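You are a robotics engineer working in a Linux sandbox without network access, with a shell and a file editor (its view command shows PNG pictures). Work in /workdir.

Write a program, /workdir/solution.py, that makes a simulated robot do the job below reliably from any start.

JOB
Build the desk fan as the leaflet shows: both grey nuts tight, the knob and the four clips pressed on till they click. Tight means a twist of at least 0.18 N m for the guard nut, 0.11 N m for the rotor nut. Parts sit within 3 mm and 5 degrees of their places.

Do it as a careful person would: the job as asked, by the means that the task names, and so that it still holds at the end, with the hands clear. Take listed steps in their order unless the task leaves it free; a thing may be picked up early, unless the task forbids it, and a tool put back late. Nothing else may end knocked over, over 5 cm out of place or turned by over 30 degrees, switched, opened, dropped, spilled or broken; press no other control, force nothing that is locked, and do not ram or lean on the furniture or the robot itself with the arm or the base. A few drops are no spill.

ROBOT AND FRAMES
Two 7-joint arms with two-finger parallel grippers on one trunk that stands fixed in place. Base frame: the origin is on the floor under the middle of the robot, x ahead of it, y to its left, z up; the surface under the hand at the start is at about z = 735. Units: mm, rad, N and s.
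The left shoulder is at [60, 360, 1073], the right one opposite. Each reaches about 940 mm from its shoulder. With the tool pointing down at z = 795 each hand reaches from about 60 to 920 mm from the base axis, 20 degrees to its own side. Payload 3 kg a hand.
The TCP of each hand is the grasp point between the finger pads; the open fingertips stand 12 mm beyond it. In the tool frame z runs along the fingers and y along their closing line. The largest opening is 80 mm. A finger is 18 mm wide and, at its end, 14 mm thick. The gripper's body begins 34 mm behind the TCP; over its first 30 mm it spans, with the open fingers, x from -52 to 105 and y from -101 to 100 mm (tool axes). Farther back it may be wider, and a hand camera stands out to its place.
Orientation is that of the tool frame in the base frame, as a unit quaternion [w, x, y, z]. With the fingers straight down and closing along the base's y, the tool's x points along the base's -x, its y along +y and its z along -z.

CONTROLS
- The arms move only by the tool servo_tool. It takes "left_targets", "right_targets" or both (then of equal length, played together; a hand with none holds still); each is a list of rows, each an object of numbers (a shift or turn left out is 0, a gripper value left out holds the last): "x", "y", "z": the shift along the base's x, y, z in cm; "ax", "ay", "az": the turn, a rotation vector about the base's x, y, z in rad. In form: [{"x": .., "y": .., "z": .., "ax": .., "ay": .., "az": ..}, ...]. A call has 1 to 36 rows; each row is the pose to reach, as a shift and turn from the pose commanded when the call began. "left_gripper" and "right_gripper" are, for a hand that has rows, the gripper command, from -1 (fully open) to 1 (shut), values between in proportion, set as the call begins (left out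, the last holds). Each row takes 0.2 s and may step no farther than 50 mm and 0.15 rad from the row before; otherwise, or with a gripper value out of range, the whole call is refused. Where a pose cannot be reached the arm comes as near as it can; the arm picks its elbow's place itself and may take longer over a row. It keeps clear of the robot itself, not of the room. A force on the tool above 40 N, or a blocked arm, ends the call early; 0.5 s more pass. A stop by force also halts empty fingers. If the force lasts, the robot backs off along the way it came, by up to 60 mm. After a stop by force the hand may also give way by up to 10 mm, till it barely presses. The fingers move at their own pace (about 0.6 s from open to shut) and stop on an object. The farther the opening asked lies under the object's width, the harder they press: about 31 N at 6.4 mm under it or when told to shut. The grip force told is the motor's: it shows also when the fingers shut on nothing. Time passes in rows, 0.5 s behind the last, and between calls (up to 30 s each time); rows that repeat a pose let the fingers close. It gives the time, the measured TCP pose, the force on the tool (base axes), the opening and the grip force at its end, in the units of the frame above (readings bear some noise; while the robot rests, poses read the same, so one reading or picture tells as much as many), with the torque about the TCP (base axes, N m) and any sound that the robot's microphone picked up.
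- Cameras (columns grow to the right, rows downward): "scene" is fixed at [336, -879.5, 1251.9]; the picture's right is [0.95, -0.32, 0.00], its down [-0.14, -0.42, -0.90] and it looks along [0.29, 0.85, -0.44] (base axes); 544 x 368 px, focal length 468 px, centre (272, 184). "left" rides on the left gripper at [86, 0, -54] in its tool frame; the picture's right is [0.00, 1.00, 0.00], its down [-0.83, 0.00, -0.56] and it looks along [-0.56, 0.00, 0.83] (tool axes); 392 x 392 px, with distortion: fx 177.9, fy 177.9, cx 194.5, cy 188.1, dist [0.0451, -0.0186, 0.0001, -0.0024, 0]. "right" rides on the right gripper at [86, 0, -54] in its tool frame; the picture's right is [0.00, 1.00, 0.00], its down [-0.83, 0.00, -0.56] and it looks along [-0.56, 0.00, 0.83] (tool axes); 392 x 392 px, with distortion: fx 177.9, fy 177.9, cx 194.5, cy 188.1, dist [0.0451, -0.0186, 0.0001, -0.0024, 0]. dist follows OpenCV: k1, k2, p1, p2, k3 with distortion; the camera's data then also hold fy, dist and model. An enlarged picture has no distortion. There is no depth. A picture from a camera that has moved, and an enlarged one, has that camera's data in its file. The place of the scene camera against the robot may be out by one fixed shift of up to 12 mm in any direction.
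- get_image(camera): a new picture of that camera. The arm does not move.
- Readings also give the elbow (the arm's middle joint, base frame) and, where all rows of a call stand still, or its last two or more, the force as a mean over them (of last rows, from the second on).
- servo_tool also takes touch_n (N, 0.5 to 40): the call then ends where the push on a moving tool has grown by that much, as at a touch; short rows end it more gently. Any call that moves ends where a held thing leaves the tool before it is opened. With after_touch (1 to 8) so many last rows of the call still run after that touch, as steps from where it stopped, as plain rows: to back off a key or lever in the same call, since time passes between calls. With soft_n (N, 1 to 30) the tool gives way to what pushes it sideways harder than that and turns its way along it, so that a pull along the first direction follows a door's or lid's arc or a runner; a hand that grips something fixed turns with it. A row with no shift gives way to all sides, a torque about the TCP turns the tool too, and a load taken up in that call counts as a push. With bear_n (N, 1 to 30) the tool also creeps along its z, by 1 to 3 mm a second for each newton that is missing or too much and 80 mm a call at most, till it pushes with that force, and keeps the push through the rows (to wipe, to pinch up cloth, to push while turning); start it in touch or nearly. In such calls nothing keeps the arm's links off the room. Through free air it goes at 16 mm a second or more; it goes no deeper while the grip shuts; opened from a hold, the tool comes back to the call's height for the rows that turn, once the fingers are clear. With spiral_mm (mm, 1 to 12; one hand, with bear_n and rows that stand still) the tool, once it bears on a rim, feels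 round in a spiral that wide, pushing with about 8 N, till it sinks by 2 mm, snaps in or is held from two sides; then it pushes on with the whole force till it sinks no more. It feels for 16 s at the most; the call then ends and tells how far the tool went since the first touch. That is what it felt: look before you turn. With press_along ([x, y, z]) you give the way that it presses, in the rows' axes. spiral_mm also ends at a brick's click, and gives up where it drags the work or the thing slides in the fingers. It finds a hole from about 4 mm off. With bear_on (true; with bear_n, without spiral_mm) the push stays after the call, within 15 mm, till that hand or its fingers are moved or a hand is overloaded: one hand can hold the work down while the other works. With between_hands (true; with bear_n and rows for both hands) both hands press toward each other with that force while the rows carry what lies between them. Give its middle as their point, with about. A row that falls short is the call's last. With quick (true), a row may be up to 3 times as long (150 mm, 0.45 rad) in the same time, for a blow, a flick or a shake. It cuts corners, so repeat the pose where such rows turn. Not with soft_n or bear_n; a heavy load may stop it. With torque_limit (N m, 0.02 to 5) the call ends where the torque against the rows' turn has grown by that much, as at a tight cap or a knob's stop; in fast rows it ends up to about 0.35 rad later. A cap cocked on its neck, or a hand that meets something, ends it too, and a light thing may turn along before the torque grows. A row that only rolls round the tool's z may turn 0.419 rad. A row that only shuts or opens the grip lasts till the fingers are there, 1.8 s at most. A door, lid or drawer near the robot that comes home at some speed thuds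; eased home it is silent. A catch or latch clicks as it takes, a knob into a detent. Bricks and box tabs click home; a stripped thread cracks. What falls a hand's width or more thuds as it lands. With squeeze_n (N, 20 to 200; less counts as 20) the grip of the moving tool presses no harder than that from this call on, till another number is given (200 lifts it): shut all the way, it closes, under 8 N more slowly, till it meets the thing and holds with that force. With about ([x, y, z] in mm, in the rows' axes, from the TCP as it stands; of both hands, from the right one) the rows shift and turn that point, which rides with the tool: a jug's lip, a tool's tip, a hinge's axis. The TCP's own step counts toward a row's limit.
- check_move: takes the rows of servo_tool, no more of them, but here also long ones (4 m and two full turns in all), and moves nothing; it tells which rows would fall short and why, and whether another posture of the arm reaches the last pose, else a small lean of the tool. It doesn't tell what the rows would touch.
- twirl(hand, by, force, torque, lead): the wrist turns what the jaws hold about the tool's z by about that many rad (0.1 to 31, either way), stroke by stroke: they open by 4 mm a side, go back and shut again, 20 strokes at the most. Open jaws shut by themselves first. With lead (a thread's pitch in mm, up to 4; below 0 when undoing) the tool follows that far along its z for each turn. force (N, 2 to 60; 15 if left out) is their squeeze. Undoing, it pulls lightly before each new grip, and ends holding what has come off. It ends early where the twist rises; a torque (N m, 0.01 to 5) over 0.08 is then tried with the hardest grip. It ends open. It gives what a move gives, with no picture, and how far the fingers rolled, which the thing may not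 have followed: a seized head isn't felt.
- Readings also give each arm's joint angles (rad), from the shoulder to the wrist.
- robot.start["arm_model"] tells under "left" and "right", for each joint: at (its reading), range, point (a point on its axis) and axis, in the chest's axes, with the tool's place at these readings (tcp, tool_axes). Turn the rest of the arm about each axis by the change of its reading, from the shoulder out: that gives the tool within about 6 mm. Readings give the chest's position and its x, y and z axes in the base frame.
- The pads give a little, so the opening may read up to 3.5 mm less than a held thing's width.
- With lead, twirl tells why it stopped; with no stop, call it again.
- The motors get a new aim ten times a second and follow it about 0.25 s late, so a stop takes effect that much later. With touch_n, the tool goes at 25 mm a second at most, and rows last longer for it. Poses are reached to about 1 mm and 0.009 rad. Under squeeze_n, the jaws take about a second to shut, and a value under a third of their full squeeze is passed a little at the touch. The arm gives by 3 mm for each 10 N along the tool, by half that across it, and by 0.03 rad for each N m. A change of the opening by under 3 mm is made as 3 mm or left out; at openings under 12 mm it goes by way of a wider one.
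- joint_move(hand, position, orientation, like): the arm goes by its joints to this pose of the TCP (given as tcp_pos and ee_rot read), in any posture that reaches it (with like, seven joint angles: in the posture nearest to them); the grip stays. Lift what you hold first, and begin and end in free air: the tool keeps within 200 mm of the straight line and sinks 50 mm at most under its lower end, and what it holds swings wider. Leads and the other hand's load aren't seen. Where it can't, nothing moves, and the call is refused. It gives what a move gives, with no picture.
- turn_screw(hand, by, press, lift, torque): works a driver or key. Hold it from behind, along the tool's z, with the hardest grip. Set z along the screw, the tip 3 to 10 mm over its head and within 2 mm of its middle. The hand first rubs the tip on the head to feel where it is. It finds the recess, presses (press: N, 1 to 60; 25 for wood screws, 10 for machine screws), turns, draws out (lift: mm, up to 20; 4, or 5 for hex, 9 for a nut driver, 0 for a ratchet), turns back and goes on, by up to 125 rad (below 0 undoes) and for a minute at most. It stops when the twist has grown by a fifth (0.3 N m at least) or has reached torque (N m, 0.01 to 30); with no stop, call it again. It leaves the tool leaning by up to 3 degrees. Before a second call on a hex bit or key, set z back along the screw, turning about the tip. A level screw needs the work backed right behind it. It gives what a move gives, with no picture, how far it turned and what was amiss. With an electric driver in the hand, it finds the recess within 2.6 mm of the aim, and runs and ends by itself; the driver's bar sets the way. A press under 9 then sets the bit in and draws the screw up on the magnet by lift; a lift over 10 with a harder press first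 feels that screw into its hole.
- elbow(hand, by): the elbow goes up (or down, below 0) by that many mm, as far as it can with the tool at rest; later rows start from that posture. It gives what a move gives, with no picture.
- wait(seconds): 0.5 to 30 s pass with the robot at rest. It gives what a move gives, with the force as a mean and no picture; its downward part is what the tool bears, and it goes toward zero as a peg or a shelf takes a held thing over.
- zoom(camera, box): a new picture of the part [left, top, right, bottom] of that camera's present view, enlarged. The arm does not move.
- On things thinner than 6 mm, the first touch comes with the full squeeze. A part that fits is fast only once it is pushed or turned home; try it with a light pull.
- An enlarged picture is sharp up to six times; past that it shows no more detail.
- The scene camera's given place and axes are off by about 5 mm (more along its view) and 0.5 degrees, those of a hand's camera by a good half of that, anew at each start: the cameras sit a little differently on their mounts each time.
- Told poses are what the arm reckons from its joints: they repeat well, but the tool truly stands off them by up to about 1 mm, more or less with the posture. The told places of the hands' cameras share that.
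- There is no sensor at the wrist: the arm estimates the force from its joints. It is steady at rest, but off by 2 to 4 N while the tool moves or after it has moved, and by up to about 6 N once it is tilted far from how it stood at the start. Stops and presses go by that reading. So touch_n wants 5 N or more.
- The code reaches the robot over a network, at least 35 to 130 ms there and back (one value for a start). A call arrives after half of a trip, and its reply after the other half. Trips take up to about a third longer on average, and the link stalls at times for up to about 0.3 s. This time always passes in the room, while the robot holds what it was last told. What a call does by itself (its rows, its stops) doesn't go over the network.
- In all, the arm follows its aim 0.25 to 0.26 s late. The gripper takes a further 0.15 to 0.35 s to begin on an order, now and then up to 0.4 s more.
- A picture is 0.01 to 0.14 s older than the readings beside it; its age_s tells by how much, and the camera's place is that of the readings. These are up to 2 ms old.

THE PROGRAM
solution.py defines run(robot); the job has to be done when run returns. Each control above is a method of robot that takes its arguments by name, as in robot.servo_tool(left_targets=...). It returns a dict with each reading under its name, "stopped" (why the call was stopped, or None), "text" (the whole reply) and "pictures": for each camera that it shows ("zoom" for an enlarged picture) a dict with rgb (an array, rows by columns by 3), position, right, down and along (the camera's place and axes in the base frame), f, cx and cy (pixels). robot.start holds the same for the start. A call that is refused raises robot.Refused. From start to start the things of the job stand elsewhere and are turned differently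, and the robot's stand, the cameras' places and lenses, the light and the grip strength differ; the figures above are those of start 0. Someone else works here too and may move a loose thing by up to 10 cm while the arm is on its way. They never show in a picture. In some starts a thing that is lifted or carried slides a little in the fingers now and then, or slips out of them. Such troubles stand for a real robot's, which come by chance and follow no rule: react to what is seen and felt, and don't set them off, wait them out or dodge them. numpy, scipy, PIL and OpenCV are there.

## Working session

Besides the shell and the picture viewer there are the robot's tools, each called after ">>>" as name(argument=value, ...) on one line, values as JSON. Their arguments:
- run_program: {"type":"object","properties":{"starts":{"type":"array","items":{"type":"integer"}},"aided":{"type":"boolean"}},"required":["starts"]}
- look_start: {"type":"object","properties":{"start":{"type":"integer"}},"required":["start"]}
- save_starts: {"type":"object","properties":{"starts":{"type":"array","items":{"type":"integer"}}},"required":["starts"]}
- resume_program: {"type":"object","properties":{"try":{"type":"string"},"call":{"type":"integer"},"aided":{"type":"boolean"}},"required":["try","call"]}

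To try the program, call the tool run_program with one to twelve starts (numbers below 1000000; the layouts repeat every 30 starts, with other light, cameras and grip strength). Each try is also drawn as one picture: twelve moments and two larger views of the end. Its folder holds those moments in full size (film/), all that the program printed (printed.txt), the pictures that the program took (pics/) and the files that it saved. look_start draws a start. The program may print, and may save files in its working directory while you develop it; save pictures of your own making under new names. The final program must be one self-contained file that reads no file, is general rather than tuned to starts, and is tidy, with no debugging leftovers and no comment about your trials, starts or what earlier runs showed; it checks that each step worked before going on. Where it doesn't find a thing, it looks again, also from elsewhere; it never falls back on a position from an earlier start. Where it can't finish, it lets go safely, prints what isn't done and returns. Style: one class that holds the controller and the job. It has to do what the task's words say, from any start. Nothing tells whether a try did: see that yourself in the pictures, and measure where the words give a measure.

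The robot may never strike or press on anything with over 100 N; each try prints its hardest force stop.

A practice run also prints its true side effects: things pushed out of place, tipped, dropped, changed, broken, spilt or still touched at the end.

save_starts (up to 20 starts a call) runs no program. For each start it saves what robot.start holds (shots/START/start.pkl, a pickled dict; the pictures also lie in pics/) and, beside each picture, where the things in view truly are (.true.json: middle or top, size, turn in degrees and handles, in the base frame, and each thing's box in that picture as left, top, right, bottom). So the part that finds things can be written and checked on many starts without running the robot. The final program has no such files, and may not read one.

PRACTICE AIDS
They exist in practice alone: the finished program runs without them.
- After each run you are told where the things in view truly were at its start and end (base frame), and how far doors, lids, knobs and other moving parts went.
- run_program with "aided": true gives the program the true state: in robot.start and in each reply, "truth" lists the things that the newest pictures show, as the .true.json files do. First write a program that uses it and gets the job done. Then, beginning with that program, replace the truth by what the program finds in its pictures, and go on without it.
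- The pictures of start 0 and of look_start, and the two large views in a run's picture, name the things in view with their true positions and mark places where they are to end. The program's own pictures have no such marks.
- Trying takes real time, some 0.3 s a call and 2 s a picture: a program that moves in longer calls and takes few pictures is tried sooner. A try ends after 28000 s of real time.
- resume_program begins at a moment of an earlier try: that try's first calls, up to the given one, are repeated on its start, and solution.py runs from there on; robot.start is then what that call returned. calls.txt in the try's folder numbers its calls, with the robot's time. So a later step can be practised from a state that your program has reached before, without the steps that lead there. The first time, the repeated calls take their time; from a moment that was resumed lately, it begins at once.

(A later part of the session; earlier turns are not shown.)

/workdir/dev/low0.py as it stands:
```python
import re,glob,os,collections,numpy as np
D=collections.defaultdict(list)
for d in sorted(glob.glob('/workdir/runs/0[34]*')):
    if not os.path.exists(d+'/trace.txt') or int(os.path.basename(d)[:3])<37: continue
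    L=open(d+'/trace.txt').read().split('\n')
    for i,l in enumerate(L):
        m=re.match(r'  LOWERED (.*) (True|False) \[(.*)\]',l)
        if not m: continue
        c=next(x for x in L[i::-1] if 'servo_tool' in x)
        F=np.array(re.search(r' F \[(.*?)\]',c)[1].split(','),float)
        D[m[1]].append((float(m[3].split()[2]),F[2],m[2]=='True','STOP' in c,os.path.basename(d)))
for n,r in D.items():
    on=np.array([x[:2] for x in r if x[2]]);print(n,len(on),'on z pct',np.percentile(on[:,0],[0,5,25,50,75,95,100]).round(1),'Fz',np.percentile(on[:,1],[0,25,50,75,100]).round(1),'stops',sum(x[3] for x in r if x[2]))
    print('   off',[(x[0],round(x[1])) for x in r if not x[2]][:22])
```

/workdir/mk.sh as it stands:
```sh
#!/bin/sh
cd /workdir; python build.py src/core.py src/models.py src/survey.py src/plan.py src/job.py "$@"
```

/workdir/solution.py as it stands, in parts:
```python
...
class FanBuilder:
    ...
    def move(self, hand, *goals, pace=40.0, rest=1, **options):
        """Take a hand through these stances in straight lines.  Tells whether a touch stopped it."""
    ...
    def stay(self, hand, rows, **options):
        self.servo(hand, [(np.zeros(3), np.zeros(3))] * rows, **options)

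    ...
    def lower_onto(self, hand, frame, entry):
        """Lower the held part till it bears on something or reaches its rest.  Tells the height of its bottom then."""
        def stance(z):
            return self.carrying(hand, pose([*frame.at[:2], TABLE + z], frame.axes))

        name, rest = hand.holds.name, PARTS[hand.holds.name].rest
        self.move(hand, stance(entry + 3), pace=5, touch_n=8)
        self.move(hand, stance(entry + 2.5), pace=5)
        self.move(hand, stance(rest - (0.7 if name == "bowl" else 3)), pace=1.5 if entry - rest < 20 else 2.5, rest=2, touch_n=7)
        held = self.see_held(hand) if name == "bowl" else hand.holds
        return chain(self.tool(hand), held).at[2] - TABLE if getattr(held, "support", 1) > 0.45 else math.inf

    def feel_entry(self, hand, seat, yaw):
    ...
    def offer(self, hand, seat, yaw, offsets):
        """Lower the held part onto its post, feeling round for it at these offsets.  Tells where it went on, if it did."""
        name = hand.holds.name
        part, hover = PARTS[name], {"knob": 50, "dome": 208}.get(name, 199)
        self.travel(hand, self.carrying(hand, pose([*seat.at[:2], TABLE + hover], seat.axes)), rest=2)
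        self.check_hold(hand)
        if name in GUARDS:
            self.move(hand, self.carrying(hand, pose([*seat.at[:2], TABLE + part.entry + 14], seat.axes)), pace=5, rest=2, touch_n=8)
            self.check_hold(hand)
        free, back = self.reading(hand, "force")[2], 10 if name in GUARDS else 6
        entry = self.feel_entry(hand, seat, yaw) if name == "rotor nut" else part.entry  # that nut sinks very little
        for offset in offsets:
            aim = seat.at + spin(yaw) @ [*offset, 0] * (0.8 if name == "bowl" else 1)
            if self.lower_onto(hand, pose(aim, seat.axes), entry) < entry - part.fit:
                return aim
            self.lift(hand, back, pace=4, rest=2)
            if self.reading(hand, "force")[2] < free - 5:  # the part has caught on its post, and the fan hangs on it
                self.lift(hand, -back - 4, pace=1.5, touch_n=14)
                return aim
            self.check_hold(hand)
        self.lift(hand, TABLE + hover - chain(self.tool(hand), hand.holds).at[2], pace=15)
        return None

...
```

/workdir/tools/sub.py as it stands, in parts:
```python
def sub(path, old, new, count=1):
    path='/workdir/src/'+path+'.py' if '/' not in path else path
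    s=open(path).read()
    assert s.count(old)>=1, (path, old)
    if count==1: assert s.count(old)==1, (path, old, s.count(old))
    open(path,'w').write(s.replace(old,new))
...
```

```bash
cd /workdir && cat src/models.py | sed -n 1,221p; cat tools/sub.py
```

```text
# Outlines of a finger, as the hand's camera sees it with the jaws shut.
FINGER_EDGES = np.array([
    [[7.52, 8.3, 10.79, 7.43, 2.5, 10.7], [8.91, 9.4, -4.53, 8.82, 9.45, 7.85],
     [-6.75, 8.04, -5.85, 7.46, 8.03, -5.87], [-8.55, 2.0, -5.42, -8.64, 7.0, -5.5],
     [9.25, 14.15, -4.55, 8.75, 14.35, 7.47], [9.82, 22.34, -17.13, 8.99, 16.11, -6.56]],
    [[7.42, -2.5, 10.64, 7.49, -8.3, 10.75], [8.74, -9.4, 7.85, 8.78, -9.43, -4.54],
     [7.46, -7.96, -5.85, -6.75, -7.93, -5.85], [-8.66, -7.0, -5.5, -8.57, -2.0, -5.41],
     [8.43, -14.44, 7.45, 8.65, -14.44, -4.58], [8.82, -16.17, -6.51, 9.84, -22.24, -17.19]]])

# Round bodies: their radius up to the shoulder, that of their top face, and that of the bore, which may go through.
Round = collections.namedtuple("Round", "radius face bottom shoulder top bore through")
ROUND = {
    "knob": Round(13.9, 13.5, 0.0, 14.0, 15.9, 3.2, False),
    "guard nut": Round(24.5, 24.3, 0.0, 9.5, 11.0, 14.3, True),
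    "spacer": Round(8.9, 8.6, 0.0, 7.5, 9.0, 4.6, True),
    "rotor": Round(20.0, 18.8, 0.0, 21.0, 22.0, 4.6, True),
    "rotor nut": Round(14.0, 12.9, 0.0, 12.0, 16.0, 4.2, False),
    "dome": Round(23.0, 21.0, 35.0, 45.4, 47.0, 0.0, False),
    "clip": Round(7.75, 7.45, 0.0, 16.6, 17.5, 3.0, False),
}
# The rings (radius, z) that show round the fan's axis from above, once this part is on.
CROWNS = {
    "bowl": [(4, 180), (13.4, 141), (35, 129)],
    "guard nut": [(4, 180), (14.3, 140), (24.5, 140)],
    "spacer": [(4, 180), (8.8, 150), (14.3, 140), (24.5, 140)],
    "rotor": [(4.3, 176), (19.4, 172)],
    "rotor nut": [(13.4, 188), (19.4, 172)],
}
PIN = np.array([78.0, 0.0, 31.0])
PEGS = np.array([99.0 * heading(math.pi / 4 + k * math.pi / 2) for k in range(4)])


def finger_edge(side, width):
    shift = np.array([0.0, side * width / 2, 0.0])
    kinds = (DARK, DARK, DARK, DARK, ANY, ANY)
    return np.vstack([line(ends[:3] + shift, ends[3:] + shift, kind, 14)
                      for ends, kind in zip(FINGER_EDGES[(1 - side) // 2], kinds)])


def turned(edge, angle):
    axes = spin(angle)
    return np.column_stack([edge[:, :3] @ axes.T, edge[:, 3:6] @ axes.T, edge[:, 6]])


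def square(half, z, kind, hole=False):
    way = -1.0 if hole else 1.0
    side = line([half, way * (2 - half), z], [half, way * (half - 2), z], kind, 10)
    return np.vstack([turned(side, k * math.pi / 2) for k in range(4)])


def post(view, frame, profile, centre, kind, count=32):
    """The outline of a round post, without its foot."""
    edge = silhouette(view, frame, solid(profile, centre), kind, count)
    return edge[edge[:, 2] > profile[0][1] + 0.1]


def profile_of(name):
    body = ROUND[name]
    return [(body.radius, body.bottom), (body.radius, body.shoulder), (body.face, body.top)]


def middle_height(name, tilt):
    """How high the middle of a small part is when it rests on the mat with this tilt."""
    return ROUND[name].radius * abs(math.sin(tilt)) + ROUND[name].top / 2 * abs(math.cos(tilt))


def toppled_pose(name, topples):
    """A small part's own frame after so many quarter turns toward -x, in the frame of its place on the mat."""
    axes = turn([0, -topples * math.pi / 2, 0])
    return pose(middle_height(name, topples * math.pi / 2) * UP - axes[:, 2] * ROUND[name].top / 2, axes)


def toppled_outline(name, topples, kind):
    points = place(toppled_pose(name, topples), solid(profile_of(name)))
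    rings = [ring(ROUND[name].bore, ROUND[name].top, ANY, 16)] * (topples == 2)
    return lambda view, frame: np.vstack([silhouette(view, frame, points, kind)] + rings)


def brightening(view, name, frame, inner, outer):
    """How much brighter the top of a small part is at the outer radius than at the inner one."""
    points = np.array([ring(radius, ROUND[name].top, ANY)[:, :3] for radius in (inner, outer)])
    brightness = np.median(sample(view.log, project(view, place(frame, points))).mean(-1), axis=1)
    return brightness[1] - brightness[0]


def bore_shows(view, name, frame):
    """Whether the end of a small part that is on top in this frame has a dark hole."""
    return brightening(view, name, frame, 0.45 * ROUND[name].bore, ROUND[name].bore + 2.5) > 0.2


def two_toned(view, name, frame):
    """Whether the top of what looks like a ring has two shades, as a wheel has with its hub and tyre."""
    return abs(brightening(view, name, frame, ROUND[name].bore + 2, ROUND[name].face - 2)) > 0.35


def round_outline(name, kind=ANY):
    _, face, _, _, top, bore, through = ROUND[name]
    profile = profile_of(name)
    rings = [ring(face, top, ANY, 32)] + [ring(bore, top, ANY, 32)] * through

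    def outline(view, frame):
        if name in ("rotor", "dome"):
            return np.vstack([post(view, frame, profile, (0, 0), kind, 64)] + rings)
        return np.vstack([silhouette(view, frame, solid(profile), kind)] + rings)
    return outline


def base_points():
    corners = [(65, 20), (-15, 20), (-15, -20), (65, -20)]
    return np.array([np.array([x, y, z]) + (40 - inset) * heading(a + k * math.pi / 2)
                     for inset, z in ((0, 2), (0, 14), (1.2, 16.8), (4, 18))
                     for k, (x, y) in enumerate(corners) for a in np.linspace(0, math.pi / 2, 5)])


def base_outline(view, frame):
    return silhouette(view, frame, base_points(), ON_MAT, 120)


def pin_outline(view, frame):
    return np.vstack([post(view, frame, [(3, 20), (3, 27.5), (2.2, 31)], PIN[:2], ANY),
                      ring(2.2, 31, ANY, 16, PIN[:2])])


def shaft_outline(view, frame):
    return np.vstack([post(view, frame, [(4, 174), (4, 180.3), (3, 182)], (0, 0), ANY),
                      ring(3, 182, ANY, 24)])


def head_outline(view, frame):
    head = post(view, frame, [(33, 112), (33, 122), (32.1, 124.1), (30, 125)], (0, 0), LIGHT, 64)
    return np.vstack([shaft_outline(view, frame), head, square(16, 128, ANY), ring(13.4, 141, ANY)])


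def crown_outline(name):
    rings = np.vstack([ring(radius, z, ANY) for radius, z in CROWNS[name]])
    return lambda view, frame: rings


def stand_outline(view, frame):
    return np.vstack([base_outline(view, frame), head_outline(view, frame)])


def plate_outline(view, frame):
    return np.vstack([ring(35, 4, LIGHT), square(16.6, 4, ANY, hole=True)])


def peg_outline(view, frame):
    """A peg from straight above; the frame lies where its clip will sit."""
    return silhouette(view, frame, solid([(2.6, 0), (2.6, 8), (1.8, 11)]), LIGHT, 32)


def peg_in_eyelet_outline(view, frame):
    return np.vstack([peg_outline(view, frame), ring(4.5, -1, LIGHT, 32, hole=True), ring(8.65, -1, ANY, 32)])


def tab_outline(view, frame):
    block = np.array([[x, y, z] for x in (80, 107) for y in (-8, 8) for z in (30, 34)], float)
    edges = [silhouette(view, frame, block @ spin(math.pi / 4 + k * math.pi / 2).T, LIGHT, 32) for k in range(4)]
    edge = np.vstack(edges)
    return edge[np.hypot(edge[:, 0], edge[:, 1]) > 89]


def rim_outline(view, frame):
    return np.vstack([silhouette(view, frame, solid([(86, 24), (86, 34)]), LIGHT, 96), tab_outline(view, frame)])


def bowl_outline(view, frame):
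    return np.vstack([rim_outline(view, frame), plate_outline(view, frame)])


def eyelet_outline(view, frame):
    edges = []
    for centre in PEGS[:, :2]:
        outer = silhouette(view, frame, solid([(8.65, 0), (8.65, 4)], centre), LIGHT, 28)
        edges += [outer[np.hypot(outer[:, 0], outer[:, 1]) > 97], ring(3.8, 4, ANY, 14, centre, hole=True)]
    return np.vstack(edges)


def dome_outline(view, frame):
    return np.vstack([round_outline("dome", ORANGE)(view, frame), eyelet_outline(view, frame)])


def outline_of(name, topples=0, kind=ANY):
    if topples:
        return toppled_outline(name, topples, kind)
    return {"stand": stand_outline, "bowl": bowl_outline, "dome": dome_outline}.get(name) or round_outline(name, kind)


def bare_guard_outline(name):
    """A guard's outline without what shows its yaw."""
    def outline(view, frame):
        if name == "bowl":
            return np.vstack([silhouette(view, frame, solid([(86, 24), (86, 34)]), LIGHT), ring(35, 4, LIGHT, 24)])
        return np.vstack([silhouette(view, frame, solid([(86, 0), (86, 4)]), LIGHT, 32),
                          round_outline("dome", ORANGE)(view, frame)[::2]])
    return outline


def fit_askew(views, name, guess, extents, lean, clearance=0.0):
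    """The pose of a part that lies within these extents of a guess, but so far clear of it, and leans by up to this angle."""
    guard, orange = name in ("bowl", "dome"), name in ("rotor", "spacer")
    rough = bare_guard_outline(name) if guard else round_outline(name, ORANGE if orange else DARK)
    step = 4.0 if lean else 1.5
    tilts = [tilt for tilt in lattice((lean, lean, 0), 0.12 if guard else 0.24) if np.linalg.norm(tilt) <= lean]
    shifts = lattice(extents, step)
    seen = search_pose(views, rough, guess, shifts[np.hypot(*shifts.T[:2]) >= clearance], 0.7 * step, tilts=tilts)
    seen = fit_pose(views, rough, seen, [4, 4, 4 if lean else 1, .03 + lean / 3, .03 + lean / 3, 0], (1.5 * step, step, 2, 1.2))
    if guard:
        seen = search_pose(views, outline_of(name), seen, np.zeros((1, 3)), 1.5, np.arange(-.8, .8, .02))
    return fit_pose(views, outline_of(name), seen, [2, 2, 2, .04, .04, .04 * guard], (2.5, 1.5, 1, .7, .6))


def sights_of(name):
    """What to look at to measure a thing: points of it, and how wide a view of each."""
    if name == "stand":
        return [((25, 0, 10), 110), ((0, 0, 135), 40), ((0, 0, 178), 14)]
    if name == "bowl":
        return [((0, 0, 20), 120), ((0, 0, 0), 45)]
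    if name == "dome":
        return [((0, 0, 40), 38)] + [(peg + 2 * UP, 24) for peg in PEGS]
    return [((0, 0, ROUND[name].top / 2), ROUND[name].radius + 16)]
def sub(path, old, new, count=1):
    path='/workdir/src/'+path+'.py' if '/' not in path else path
    s=open(path).read()
    assert s.count(old)>=1, (path, old)
    if count==1: assert s.count(old)==1, (path, old, s.count(old))
    open(path,'w').write(s.replace(old,new))
def between(path, start, end, new):
    path='/workdir/src/'+path+'.py' if '/' not in path else path
    s=open(path).read()
    assert s.count(start)==1,(start,s.count(start))
    i=s.index(start);j=s.index(end,i+1) if end else len(s)
    open(path,'w').write(s[:i]+new+s[j:])
```

```bash
cd /workdir && python dev/low0.py
```

```text
knob 67 on z pct [20.  20.7 21.3 21.5 21.6 22.1 22.6] Fz [-1.5  0.7  1.2  2.   4.8] stops 66
   off [(29.2, 0), (31.09, 0), (31.1, 0), (31.1, 0), (30.8, 0), (31.0, 0), (30.71, 2), (30.8, 0), (30.6, 0), (30.3, 1), (30.8, -1), (30.7, 0), (30.8, -1), (30.51, 0), (30.7, 0), (29.61, 1), (30.6, 1), (31.0, 1), (29.9, 1), (29.6, 0), (30.19, 2), (29.81, 3)]
bowl 62 on z pct [124.  124.1 124.5 124.7 125.  125.3 125.5] Fz [-1.8 -0.1  0.7  1.2  3.9] stops 0
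   off [(126.05, 5), (125.64, 5), (125.82, 3), (125.63, 2), (125.91, 3), (126.49, 5), (125.68, 2), (125.07, 4), (125.4, 2), (126.19, 1), (125.51, 4), (126.32, 2), (125.77, 3), (125.31, 2), (124.99, 2), (124.88, 3), (126.76, 2), (127.75, 2), (128.04, 2), (127.83, 4), (127.86, 1), (129.05, 0)]
guard nut 56 on z pct [135.  135.8 136.1 136.2 136.4 136.7 138. ] Fz [-1.7  0.3  0.7  1.3  4.9] stops 56
   off [(139.61, 0), (138.8, 0), (139.3, 2)]
spacer 54 on z pct [140.5 140.6 140.8 141.  141.3 170.3 171.5] Fz [-1.5  0.3  1.   1.8  6.9] stops 52
   off [(180.69, 2), (182.0, 0), (182.0, 0), (180.1, 1), (181.2, 0)]
rotor 55 on z pct [148.8 149.4 149.8 150.  150.2 151.2 153.7] Fz [-1.5  0.3  1.   1.7  7.1] stops 52
   off [(181.4, 0)]
rotor nut 46 on z pct [179.  179.4 179.7 179.9 180.1 180.6 180.8] Fz [-4.5  0.   1.   1.6  3.3] stops 46
   off [(181.6, 3), (181.11, 1), (182.7, 5), (182.5, 5), (182.6, 3), (182.6, 4), (182.5, 5), (182.3, 3), (182.3, 4), (182.3, 4), (182.4, 3), (180.8, 1)]
dome 44 on z pct [158.4 158.6 158.8 159.  159.2 159.6 159.6] Fz [-2.5  0.1  1.2  2.4  5.5] stops 38
   off [(165.57, 1), (166.24, 2), (171.93, 0), (172.74, 1), (173.79, -1)]
clip 176 on z pct [164.7 165.  165.4 165.5 165.7 166.3 172.4] Fz [-1.7  0.6  1.3  2.8  8.2] stops 145
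   off [(173.3, 4), (172.9, -1), (173.7, -1), (172.8, 1), (174.0, 1), (172.7, 0), (173.0, -3), (174.4, -1), (172.7, -2), (172.7, -1), (172.6, -2), (172.5, 2), (173.1, 0), (172.8, -1), (173.2, 0), (172.7, 1), (173.4, 3), (173.1, 1), (173.3, 1), (174.9, 1), (173.4, 2), (175.0, 0)]
```

```bash
cd /workdir && python - <<'E'
exec(open('tools/sub.py').read())
sub('job','''        self.move(hand, stance(rest - (0.7 if name == "bowl" else 3)), pace=1.5 if entry - rest < 20 else 2.5, rest=2, touch_n=7)
''','''        self.move(hand, stance(rest - (0.7 if name == "bowl" else 3)), pace=1.5 if entry - rest < 20 else 2.5, rest=2, touch_n=7)
        if name == "rotor nut":  # it sinks very little, so its height is read under a steady push
            self.stay(hand, 6, bear_n=5, press_along=[0, 0, -1])
''')
sub('job','''if name == "rotor nut" else part.entry  # that nut sinks very little''','''if name == "rotor nut" else part.entry''')
E
./mk.sh dev/rec.py && python -c "import solution" && md5sum solution.py
```

```text
built
6a8f5641de316d14eb0e700509c4e3f6  solution.py
```

>>> run_program(starts=[1051,1047,1049,1021,1017,1019], aided=true)

```text
start 1051: the program ran to its end; ended at 1264 s after 835 calls; force stops 0; side effects: none; picture: runs/055_start1051/film.png
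truly, at the start (base frame, mm): fan stand middle [605.0, -2.0, 826.0], turned -178.0 degrees; bowl guard middle [576.0, 218.0, 760.0], turned 34.0 degrees; shaft spacer middle [727.0, 157.0, 739.0], turned 163.0 degrees; fan rotor middle [828.0, 241.0, 746.0], turned 177.0 degrees; domed guard middle [569.0, -242.0, 758.0], turned -105.0 degrees; speed knob middle [746.0, -9.0, 743.0], turned 75.0 degrees; guard nut middle [736.0, -78.0, 741.0], turned 91.0 degrees; rotor nut middle [704.0, -226.0, 743.0], turned -5.0 degrees; guard clip middle [488.0, 0.0, 744.0], turned -179.0 degrees; guard clip middle [797.0, -72.0, 744.0], turned -111.0 degrees; guard clip middle [700.0, -291.0, 744.0], turned 63.0 degrees; guard clip middle [789.0, -323.0, 744.0], turned 110.0 degrees; suitcase wheel middle [636.0, -399.0, 741.0], turned -90.0 degrees; suitcase wheel middle [550.0, -399.0, 741.0], turned -90.0 degrees; castor leg middle [744.0, -409.0, 741.0], turned -94.0 degrees; suitcase wheel middle [636.0, -485.0, 741.0], turned -90.0 degrees
truly, at the end (base frame, mm): fan stand middle [353.0, 75.0, 826.0], turned -4.0 degrees; bowl guard middle [354.0, 99.0, 885.0], turned -93.0 degrees; shaft spacer middle [354.0, 100.0, 880.0], turned 175.0 degrees; fan rotor middle [350.0, 100.0, 896.0], turned -142.0 degrees; domed guard middle [354.0, 100.0, 917.0], turned -84.0 degrees; speed knob middle [349.0, 22.0, 763.0], turned 135.0 degrees; guard nut middle [354.0, 100.0, 870.0], turned 30.0 degrees; rotor nut middle [354.0, 100.0, 916.0], turned -8.0 degrees; guard clip middle [621.0, 200.0, 744.0], turned -110.0 degrees; guard clip middle [723.0, -76.0, 744.0], turned -94.0 degrees; guard clip middle [420.0, 25.0, 908.0], turned -161.0 degrees; guard clip middle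 [428.0, 165.0, 908.0], turned 167.0 degrees; folded teal t-shirt middle [508.0, 570.0, 766.0], turned -89.0 degrees; folded grey t-shirt middle [500.0, 562.0, 745.0], turned -91.0 degrees; castor rail middle [508.0, -675.0, 756.0], turned -90.0 degrees; suitcase wheel middle [550.0, -485.0, 741.0], turned -90.0 degrees
Setback at 445 s: the spacer slipped out of the fingers.
Setback at 746 s: the dome sits badly in the fingers.
Setback at 938 s: the clip slipped out of the fingers.
Setback at 1024 s: the peg isn't where it was.
Setback at 1080 s: the peg isn't where it was.
Setback at 1137 s: the peg isn't where it was.
Setback at 1192 s: the peg isn't where it was.
Setback at 1249 s: the peg isn't where it was.
Not fitted: clip, clip.

start 1047: the program ran to its end; ended at 932 s after 594 calls; force stops 0; side effects: none; picture: runs/055_start1047/film.png
truly, at the start (base frame, mm): fan stand middle [604.0, -5.0, 826.0], turned -85.0 degrees; bowl guard middle [567.0, 225.0, 760.0], turned -87.0 degrees; shaft spacer middle [715.0, 95.0, 739.0], turned 83.0 degrees; fan rotor middle [863.0, 284.0, 746.0], turned 174.0 degrees; domed guard middle [536.0, -222.0, 758.0], turned -79.0 degrees; speed knob middle [752.0, 22.0, 743.0], turned -160.0 degrees; guard nut middle [713.0, -165.0, 741.0], turned 60.0 degrees; rotor nut middle [739.0, -43.0, 743.0], turned -81.0 degrees; guard clip middle [553.0, 91.0, 744.0], turned 170.0 degrees; guard clip middle [684.0, -273.0, 744.0], turned 170.0 degrees; guard clip middle [786.0, -353.0, 744.0], turned 40.0 degrees; guard clip middle [760.0, -241.0, 744.0], turned -21.0 degrees; suitcase wheel middle [636.0, -399.0, 741.0], turned -90.0 degrees; suitcase wheel middle [550.0, -399.0, 741.0], turned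 -90.0 degrees; castor leg middle [744.0, -409.0, 741.0], turned -94.0 degrees; suitcase wheel middle [636.0, -485.0, 741.0], turned -90.0 degrees
truly, at the end (base frame, mm): fan stand middle [388.0, -21.0, 826.0], turned 115.0 degrees; bowl guard middle [365.0, -31.0, 885.0], turned -155.0 degrees; shaft spacer middle [366.0, -32.0, 880.0], turned 74.0 degrees; fan rotor middle [363.0, -28.0, 896.0], turned 169.0 degrees; domed guard middle [366.0, -31.0, 917.0], turned -65.0 degrees; speed knob middle [436.0, 2.0, 763.0], turned 68.0 degrees; guard nut middle [365.0, -31.0, 870.0], turned 27.0 degrees; rotor nut middle [365.0, -31.0, 916.0], turned -90.0 degrees; guard clip middle [272.0, 3.0, 908.0], turned 157.0 degrees; guard clip middle [400.0, 62.0, 908.0], turned -121.0 degrees; guard clip middle [331.0, -124.0, 908.0], turned 65.0 degrees; guard clip middle [458.0, -66.0, 908.0], turned 139.0 degrees; folded teal t-shirt middle [508.0, 570.0, 766.0], turned -89.0 degrees; castor rail middle [508.0, -675.0, 756.0], turned -90.0 degrees; folded grey t-shirt middle [500.0, 562.0, 745.0], turned -91.0 degrees; suitcase wheel middle [550.0, -485.0, 741.0], turned -90.0 degrees
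Setback at 134 s: the bowl sits badly in the fingers.
Setback at 191 s: the bowl isn't where it was.
The fan is built.

start 1049: the program ran to its end; ended at 859 s after 531 calls; force stops 0; side effects: none; picture: runs/055_start1049/film.png
truly, at the start (base frame, mm): fan stand middle [598.0, 12.0, 826.0], turned -91.0 degrees; bowl guard middle [559.0, 221.0, 760.0], turned 69.0 degrees; shaft spacer middle [769.0, -246.0, 739.0], turned 178.0 degrees; fan rotor middle [778.0, 226.0, 746.0], turned -70.0 degrees; domed guard middle [570.0, -198.0, 758.0], turned -29.0 degrees; speed knob middle [716.0, 54.0, 743.0], turned 44.0 degrees; guard nut middle [745.0, -106.0, 741.0], turned 176.0 degrees; rotor nut middle [791.0, 25.0, 743.0], turned 24.0 degrees; guard clip middle [853.0, -321.0, 744.0], turned 123.0 degrees; guard clip middle [706.0, -18.0, 744.0], turned 97.0 degrees; guard clip middle [806.0, -324.0, 744.0], turned -95.0 degrees; guard clip middle [793.0, -183.0, 744.0], turned 167.0 degrees; suitcase wheel middle [636.0, -399.0, 741.0], turned -90.0 degrees; desk fan leaflet middle [934.0, -65.0, 868.0], turned -90.0 degrees; suitcase wheel middle [550.0, -399.0, 741.0], turned -90.0 degrees; castor leg middle [744.0, -409.0, 741.0], turned -94.0 degrees
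truly, at the end (base frame, mm): fan stand middle [413.0, -18.0, 826.0], turned -19.0 degrees; bowl guard middle [422.0, 5.0, 885.0], turned 70.0 degrees; shaft spacer middle [421.0, 5.0, 880.0], turned -179.0 degrees; fan rotor middle [418.0, 2.0, 896.0], turned -83.0 degrees; domed guard middle [421.0, 5.0, 917.0], turned -20.0 degrees; speed knob middle [395.0, -68.0, 763.0], turned 36.0 degrees; guard nut middle [421.0, 5.0, 870.0], turned 136.0 degrees; rotor nut middle [421.0, 5.0, 916.0], turned 4.0 degrees; guard clip middle [332.0, -37.0, 908.0], turned 102.0 degrees; guard clip middle [464.0, -84.0, 908.0], turned 78.0 degrees; guard clip middle [511.0, 47.0, 908.0], turned -58.0 degrees; guard clip middle [379.0, 94.0, 908.0], turned -78.0 degrees; folded teal t-shirt middle [508.0, 570.0, 766.0], turned -89.0 degrees; castor rail middle [508.0, -675.0, 756.0], turned -90.0 degrees; folded grey t-shirt middle [500.0, 562.0, 745.0], turned -91.0 degrees; suitcase wheel middle [550.0, -485.0, 741.0], turned -90.0 degrees
Setback at 91 s: no room to put the knob down.
The fan is built.

start 1021: the program ran to its end; ended at 900 s after 581 calls; force stops 0; side effects: none; picture: runs/055_start1021/film.png
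truly, at the start (base frame, mm): fan stand middle [605.0, -2.0, 826.0], turned -178.0 degrees; bowl guard middle [576.0, 218.0, 760.0], turned 34.0 degrees; shaft spacer middle [727.0, 157.0, 739.0], turned 163.0 degrees; fan rotor middle [828.0, 241.0, 746.0], turned 177.0 degrees; domed guard middle [569.0, -242.0, 758.0], turned -105.0 degrees; speed knob middle [746.0, -9.0, 743.0], turned 75.0 degrees; guard nut middle [736.0, -78.0, 741.0], turned 91.0 degrees; rotor nut middle [704.0, -226.0, 743.0], turned -5.0 degrees; guard clip middle [488.0, 0.0, 744.0], turned -179.0 degrees; guard clip middle [797.0, -73.0, 744.0], turned -111.0 degrees; guard clip middle [700.0, -291.0, 744.0], turned 63.0 degrees; guard clip middle [789.0, -323.0, 744.0], turned 110.0 degrees; suitcase wheel middle [550.0, -399.0, 741.0], turned -90.0 degrees; suitcase wheel middle [636.0, -399.0, 741.0], turned -90.0 degrees; castor leg middle [744.0, -409.0, 741.0], turned -94.0 degrees; desk fan leaflet middle [934.0, -65.0, 868.0], turned -90.0 degrees
truly, at the end (base frame, mm): fan stand middle [371.0, -89.0, 826.0], turned 111.0 degrees; bowl guard middle [348.0, -97.0, 885.0], turned 111.0 degrees; shaft spacer middle [347.0, -98.0, 880.0], turned 153.0 degrees; fan rotor middle [345.0, -95.0, 896.0], turned 163.0 degrees; domed guard middle [348.0, -98.0, 917.0], turned -69.0 degrees; speed knob middle [420.0, -70.0, 763.0], turned -109.0 degrees; guard nut middle [347.0, -98.0, 870.0], turned 53.0 degrees; rotor nut middle [347.0, -98.0, 916.0], turned -37.0 degrees; guard clip middle [307.0, -188.0, 908.0], turned -135.0 degrees; guard clip middle [438.0, -138.0, 908.0], turned 29.0 degrees; guard clip middle [388.0, -7.0, 908.0], turned 132.0 degrees; guard clip middle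 [257.0, -57.0, 908.0], turned 101.0 degrees; folded teal t-shirt middle [508.0, 570.0, 766.0], turned -89.0 degrees; castor rail middle [508.0, -675.0, 756.0], turned -90.0 degrees; folded grey t-shirt middle [500.0, 562.0, 745.0], turned -91.0 degrees; suitcase wheel middle [550.0, -485.0, 741.0], turned -90.0 degrees
Setback at 117 s: the bowl isn't where it was.
The fan is built.

start 1017: the program ran to its end; ended at 926 s after 595 calls; force stops 0; side effects: none; picture: runs/055_start1017/film.png
truly, at the start (base frame, mm): fan stand middle [604.0, -5.0, 826.0], turned -85.0 degrees; bowl guard middle [567.0, 225.0, 760.0], turned -87.0 degrees; shaft spacer middle [715.0, 95.0, 739.0], turned 83.0 degrees; fan rotor middle [863.0, 284.0, 746.0], turned 174.0 degrees; domed guard middle [536.0, -222.0, 758.0], turned -79.0 degrees; speed knob middle [752.0, 22.0, 743.0], turned -160.0 degrees; guard nut middle [713.0, -165.0, 741.0], turned 60.0 degrees; rotor nut middle [739.0, -43.0, 743.0], turned -81.0 degrees; guard clip middle [553.0, 91.0, 744.0], turned 170.0 degrees; guard clip middle [684.0, -273.0, 744.0], turned 170.0 degrees; guard clip middle [786.0, -353.0, 744.0], turned 40.0 degrees; guard clip middle [760.0, -241.0, 744.0], turned -21.0 degrees; suitcase wheel middle [550.0, -399.0, 741.0], turned -90.0 degrees; suitcase wheel middle [636.0, -399.0, 741.0], turned -90.0 degrees; suitcase wheel middle [550.0, -485.0, 741.0], turned -90.0 degrees; suitcase wheel middle [636.0, -485.0, 741.0], turned -90.0 degrees
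truly, at the end (base frame, mm): fan stand middle [384.0, -25.0, 826.0], turned 133.0 degrees; bowl guard middle [365.0, -42.0, 885.0], turned -47.0 degrees; shaft spacer middle [366.0, -41.0, 880.0], turned 80.0 degrees; fan rotor middle [363.0, -39.0, 896.0], turned 175.0 degrees; domed guard middle [365.0, -41.0, 917.0], turned -47.0 degrees; speed knob middle [423.0, 12.0, 763.0], turned 98.0 degrees; guard nut middle [366.0, -42.0, 870.0], turned 46.0 degrees; rotor nut middle [366.0, -42.0, 916.0], turned -84.0 degrees; guard clip middle [267.0, -38.0, 908.0], turned -171.0 degrees; guard clip middle [370.0, 57.0, 908.0], turned -104.0 degrees; guard clip middle [361.0, -141.0, 908.0], turned 60.0 degrees; guard clip middle [464.0, -46.0, 908.0], turned 156.0 degrees; folded teal t-shirt middle [508.0, 570.0, 766.0], turned -89.0 degrees; folded grey t-shirt middle [500.0, 562.0, 745.0], turned -91.0 degrees; castor rail middle [508.0, -675.0, 756.0], turned -90.0 degrees; suitcase wheel middle [550.0, -485.0, 741.0], turned -90.0 degrees
Setback at 98 s: the knob has slid in the fingers.
Setback at 210 s: the bowl sits badly in the fingers.
The fan is built.

start 1019: the program ran to its end; ended at 664 s after 436 calls; force stops 0; side effects: none; picture: runs/055_start1019/film.png
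truly, at the start (base frame, mm): fan stand middle [598.0, 12.0, 826.0], turned -91.0 degrees; bowl guard middle [559.0, 221.0, 760.0], turned 69.0 degrees; shaft spacer middle [769.0, -246.0, 739.0], turned 178.0 degrees; fan rotor middle [778.0, 226.0, 746.0], turned -70.0 degrees; domed guard middle [570.0, -198.0, 758.0], turned -29.0 degrees; speed knob middle [716.0, 54.0, 743.0], turned 44.0 degrees; guard nut middle [745.0, -106.0, 741.0], turned 176.0 degrees; rotor nut middle [791.0, 25.0, 743.0], turned 24.0 degrees; guard clip middle [853.0, -321.0, 744.0], turned 123.0 degrees; guard clip middle [706.0, -18.0, 744.0], turned 97.0 degrees; guard clip middle [807.0, -324.0, 744.0], turned -95.0 degrees; guard clip middle [793.0, -183.0, 744.0], turned 167.0 degrees; suitcase wheel middle [550.0, -399.0, 741.0], turned -90.0 degrees; suitcase wheel middle [636.0, -399.0, 741.0], turned -90.0 degrees
truly, at the end (base frame, mm): fan stand middle [422.0, -24.0, 826.0], turned 7.0 degrees; bowl guard middle [419.0, 1.0, 885.0], turned -173.0 degrees; shaft spacer middle [419.0, 1.0, 880.0], turned -165.0 degrees; fan rotor middle [548.0, 16.0, 746.0], turned -153.0 degrees; domed guard middle [570.0, -198.0, 758.0], turned -29.0 degrees; speed knob middle [428.0, -77.0, 763.0], turned -118.0 degrees; guard nut middle [419.0, 1.0, 870.0], turned 162.0 degrees; rotor nut middle [791.0, 25.0, 743.0], turned 24.0 degrees; guard clip middle [853.0, -321.0, 744.0], turned 123.0 degrees; guard clip middle [706.0, -18.0, 744.0], turned 97.0 degrees; guard clip middle [807.0, -324.0, 744.0], turned -95.0 degrees; guard clip middle [793.0, -183.0, 744.0], turned 167.0 degrees; folded teal t-shirt middle [508.0, 570.0, 766.0], turned -89.0 degrees; folded grey t-shirt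 middle [500.0, 562.0, 745.0], turned -91.0 degrees; castor rail middle [508.0, -675.0, 756.0], turned -90.0 degrees; suitcase wheel middle [550.0, -485.0, 741.0], turned -90.0 degrees
Setback at 144 s: the bowl slipped out of the fingers.
Setback at 201 s: the bowl slipped out of the fingers.
Setback at 507 s: the rotor slipped out of the fingers.
Setback at 532 s: the rotor is out of reach.
Setback at 561 s: the rotor is out of reach.
Setback at 591 s: the rotor is out of reach.
Setback at 620 s: the rotor is out of reach.
Setback at 653 s: the rotor is out of reach.
Not fitted: rotor, rotor nut, dome, clip, clip, clip, clip.
```

```bash
cd /workdir && for r in 1051 1047 1049 1021 1017; do echo == $r; grep -E "LOWERED rotor nut|TWISTS \{'bear" runs/055_start$r/trace.txt | cut -c1-150; done; echo; python tools/around.py 2>&1 | head -3; cat tools/around.py tools/tr.py tools/fits.py
```

```text
== 1051
  TWISTS {'bear_n': 8} [0.43 0.3  0.09 0.24 0.3 ] mean 0.23
  TWISTS {'bear_n': 12} [0.54 0.65 0.65 0.56 0.36] mean 0.56
  LOWERED rotor nut True entry 184.0 [  0.31   0.88 181.7 ]
  LOWERED rotor nut True entry 181.7 [ -0.07   0.09 179.6 ]
  TWISTS {'bear_n': 3} [0.22 0.22 0.26 0.49 0.46] mean 0.36
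== 1047
  TWISTS {'bear_n': 8} [-0.02  0.28  0.52  0.25  0.39] mean 0.36
  LOWERED rotor nut True entry 184.0 [ -0.38   0.25 182.2 ]
  LOWERED rotor nut True entry 182.2 [ -0.22   0.48 179.7 ]
  TWISTS {'bear_n': 3} [-0.01 -0.1   0.1   0.18 -0.09] mean 0.02
  TWISTS {'bear_n': 6} [0.23 0.45 0.46 0.22 0.27] mean 0.35
== 1049
  TWISTS {'bear_n': 8} [0.33 0.48 0.4  0.76 0.2 ] mean 0.46
  LOWERED rotor nut True entry 184.0 [  0.27  -0.88 182.13]
  LOWERED rotor nut True entry 182.1 [ -0.33   0.24 179.9 ]
  TWISTS {'bear_n': 3} [0.01 0.2  0.12 0.5  0.45] mean 0.32
== 1021
  TWISTS {'bear_n': 8} [0.11 0.43 0.39 0.72 0.55] mean 0.52
  LOWERED rotor nut True entry 184.0 [  0.3    0.45 182.4 ]
  LOWERED rotor nut True entry 182.4 [  0.36   0.48 180.7 ]
  TWISTS {'bear_n': 3} [ 0.15  0.05  0.21 -0.08  0.06] mean 0.06
  TWISTS {'bear_n': 6} [0.36 0.53 0.31 0.3  0.19] mean 0.33
== 1017
  TWISTS {'bear_n': 8} [0.18 0.44 0.61 0.57 0.28] mean 0.48
  LOWERED rotor nut True entry 184.0 [  0.27   1.01 181.8 ]
  LOWERED rotor nut True entry 181.8 [ -0.26   0.26 179.9 ]
  TWISTS {'bear_n': 3} [0.07 0.01 0.14 0.04 0.36] mean 0.14

Traceback (most recent call last):
  File "/workdir/tools/around.py", line 4, in <module>
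    L=subprocess.run(['python','/workdir/tools/tr.py',a[1],'.',a[6] or '200'],capture_output=True,text=True).stdout.split('\n')
"""lines before the n-th setback of a run: around.py RUN n [before] [after] [regex] [width]"""
import sys,re,subprocess
a=sys.argv+[None]*5
L=subprocess.run(['python','/workdir/tools/tr.py',a[1],'.',a[6] or '200'],capture_output=True,text=True).stdout.split('\n')
L=[l for l in L if l.startswith('PRINT') or re.search(a[5] or '.',l)]
I=[i for i,l in enumerate(L) if l.startswith('PRINT Setback')]
for n in a[2].split(','):
    i=I[int(n)];print('\n'.join(L[max(0,i-int(a[3] or 8)):i+1+int(a[4] or 0)]));print('--')
import sys,re,glob
t=open(sorted(glob.glob(f'/workdir/runs/{sys.argv[1]}*/trace.txt'),key=len)[0]).read()
i=t.find('replay ends'); t=t[max(i,0):]
pat=sys.argv[2] if len(sys.argv)>2 else '.'
for l in t.split('\n'):
    if ' zoom ' in l or not re.search(pat,l): continue
    l=re.sub(r"servo_tool |turn\(deg\)|<run|<part\d|'|\.0(?=[,\]\)])","",l); l=re.sub(r"(left|right)_gripper","g",l); l=re.sub(r"(\.\d\d)\d+",r"\1",l); l=re.sub(r" +"," ",l)
    print(l[:int(sys.argv[3]) if len(sys.argv)>3 else 200])
import sys,argparse,cv2,numpy as np,glob
a=argparse.ArgumentParser();a.add_argument('run');a.add_argument('idx');a.add_argument('-o',default='/workdir/v/b.png');a.add_argument('-c',type=int,default=4);a.add_argument('-s',type=float,default=1)
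a=a.parse_args();d=sorted(glob.glob(f'/workdir/runs/{a.run}*'),key=len)[0];ims=[]
for i in eval('np.r_[%s]'%a.idx):
    im=cv2.imread(f'{d}/fit{i:03d}.jpg')
    if im is None: continue
    ims+=[cv2.resize(im[:,k:k+392],None,fx=a.s,fy=a.s,interpolation=cv2.INTER_AREA if a.s<1 else cv2.INTER_CUBIC) for k in range(0,im.shape[1],392)]
h=max(i.shape[0] for i in ims);w=max(i.shape[1] for i in ims);c=min(a.c,len(ims))
M=np.zeros((h*((len(ims)+c-1)//c),w*c,3),np.uint8)
for k,i in enumerate(ims): M[k//c*h:k//c*h+i.shape[0],k%c*w:k%c*w+i.shape[1]]=i
cv2.imwrite(a.o,M)
```

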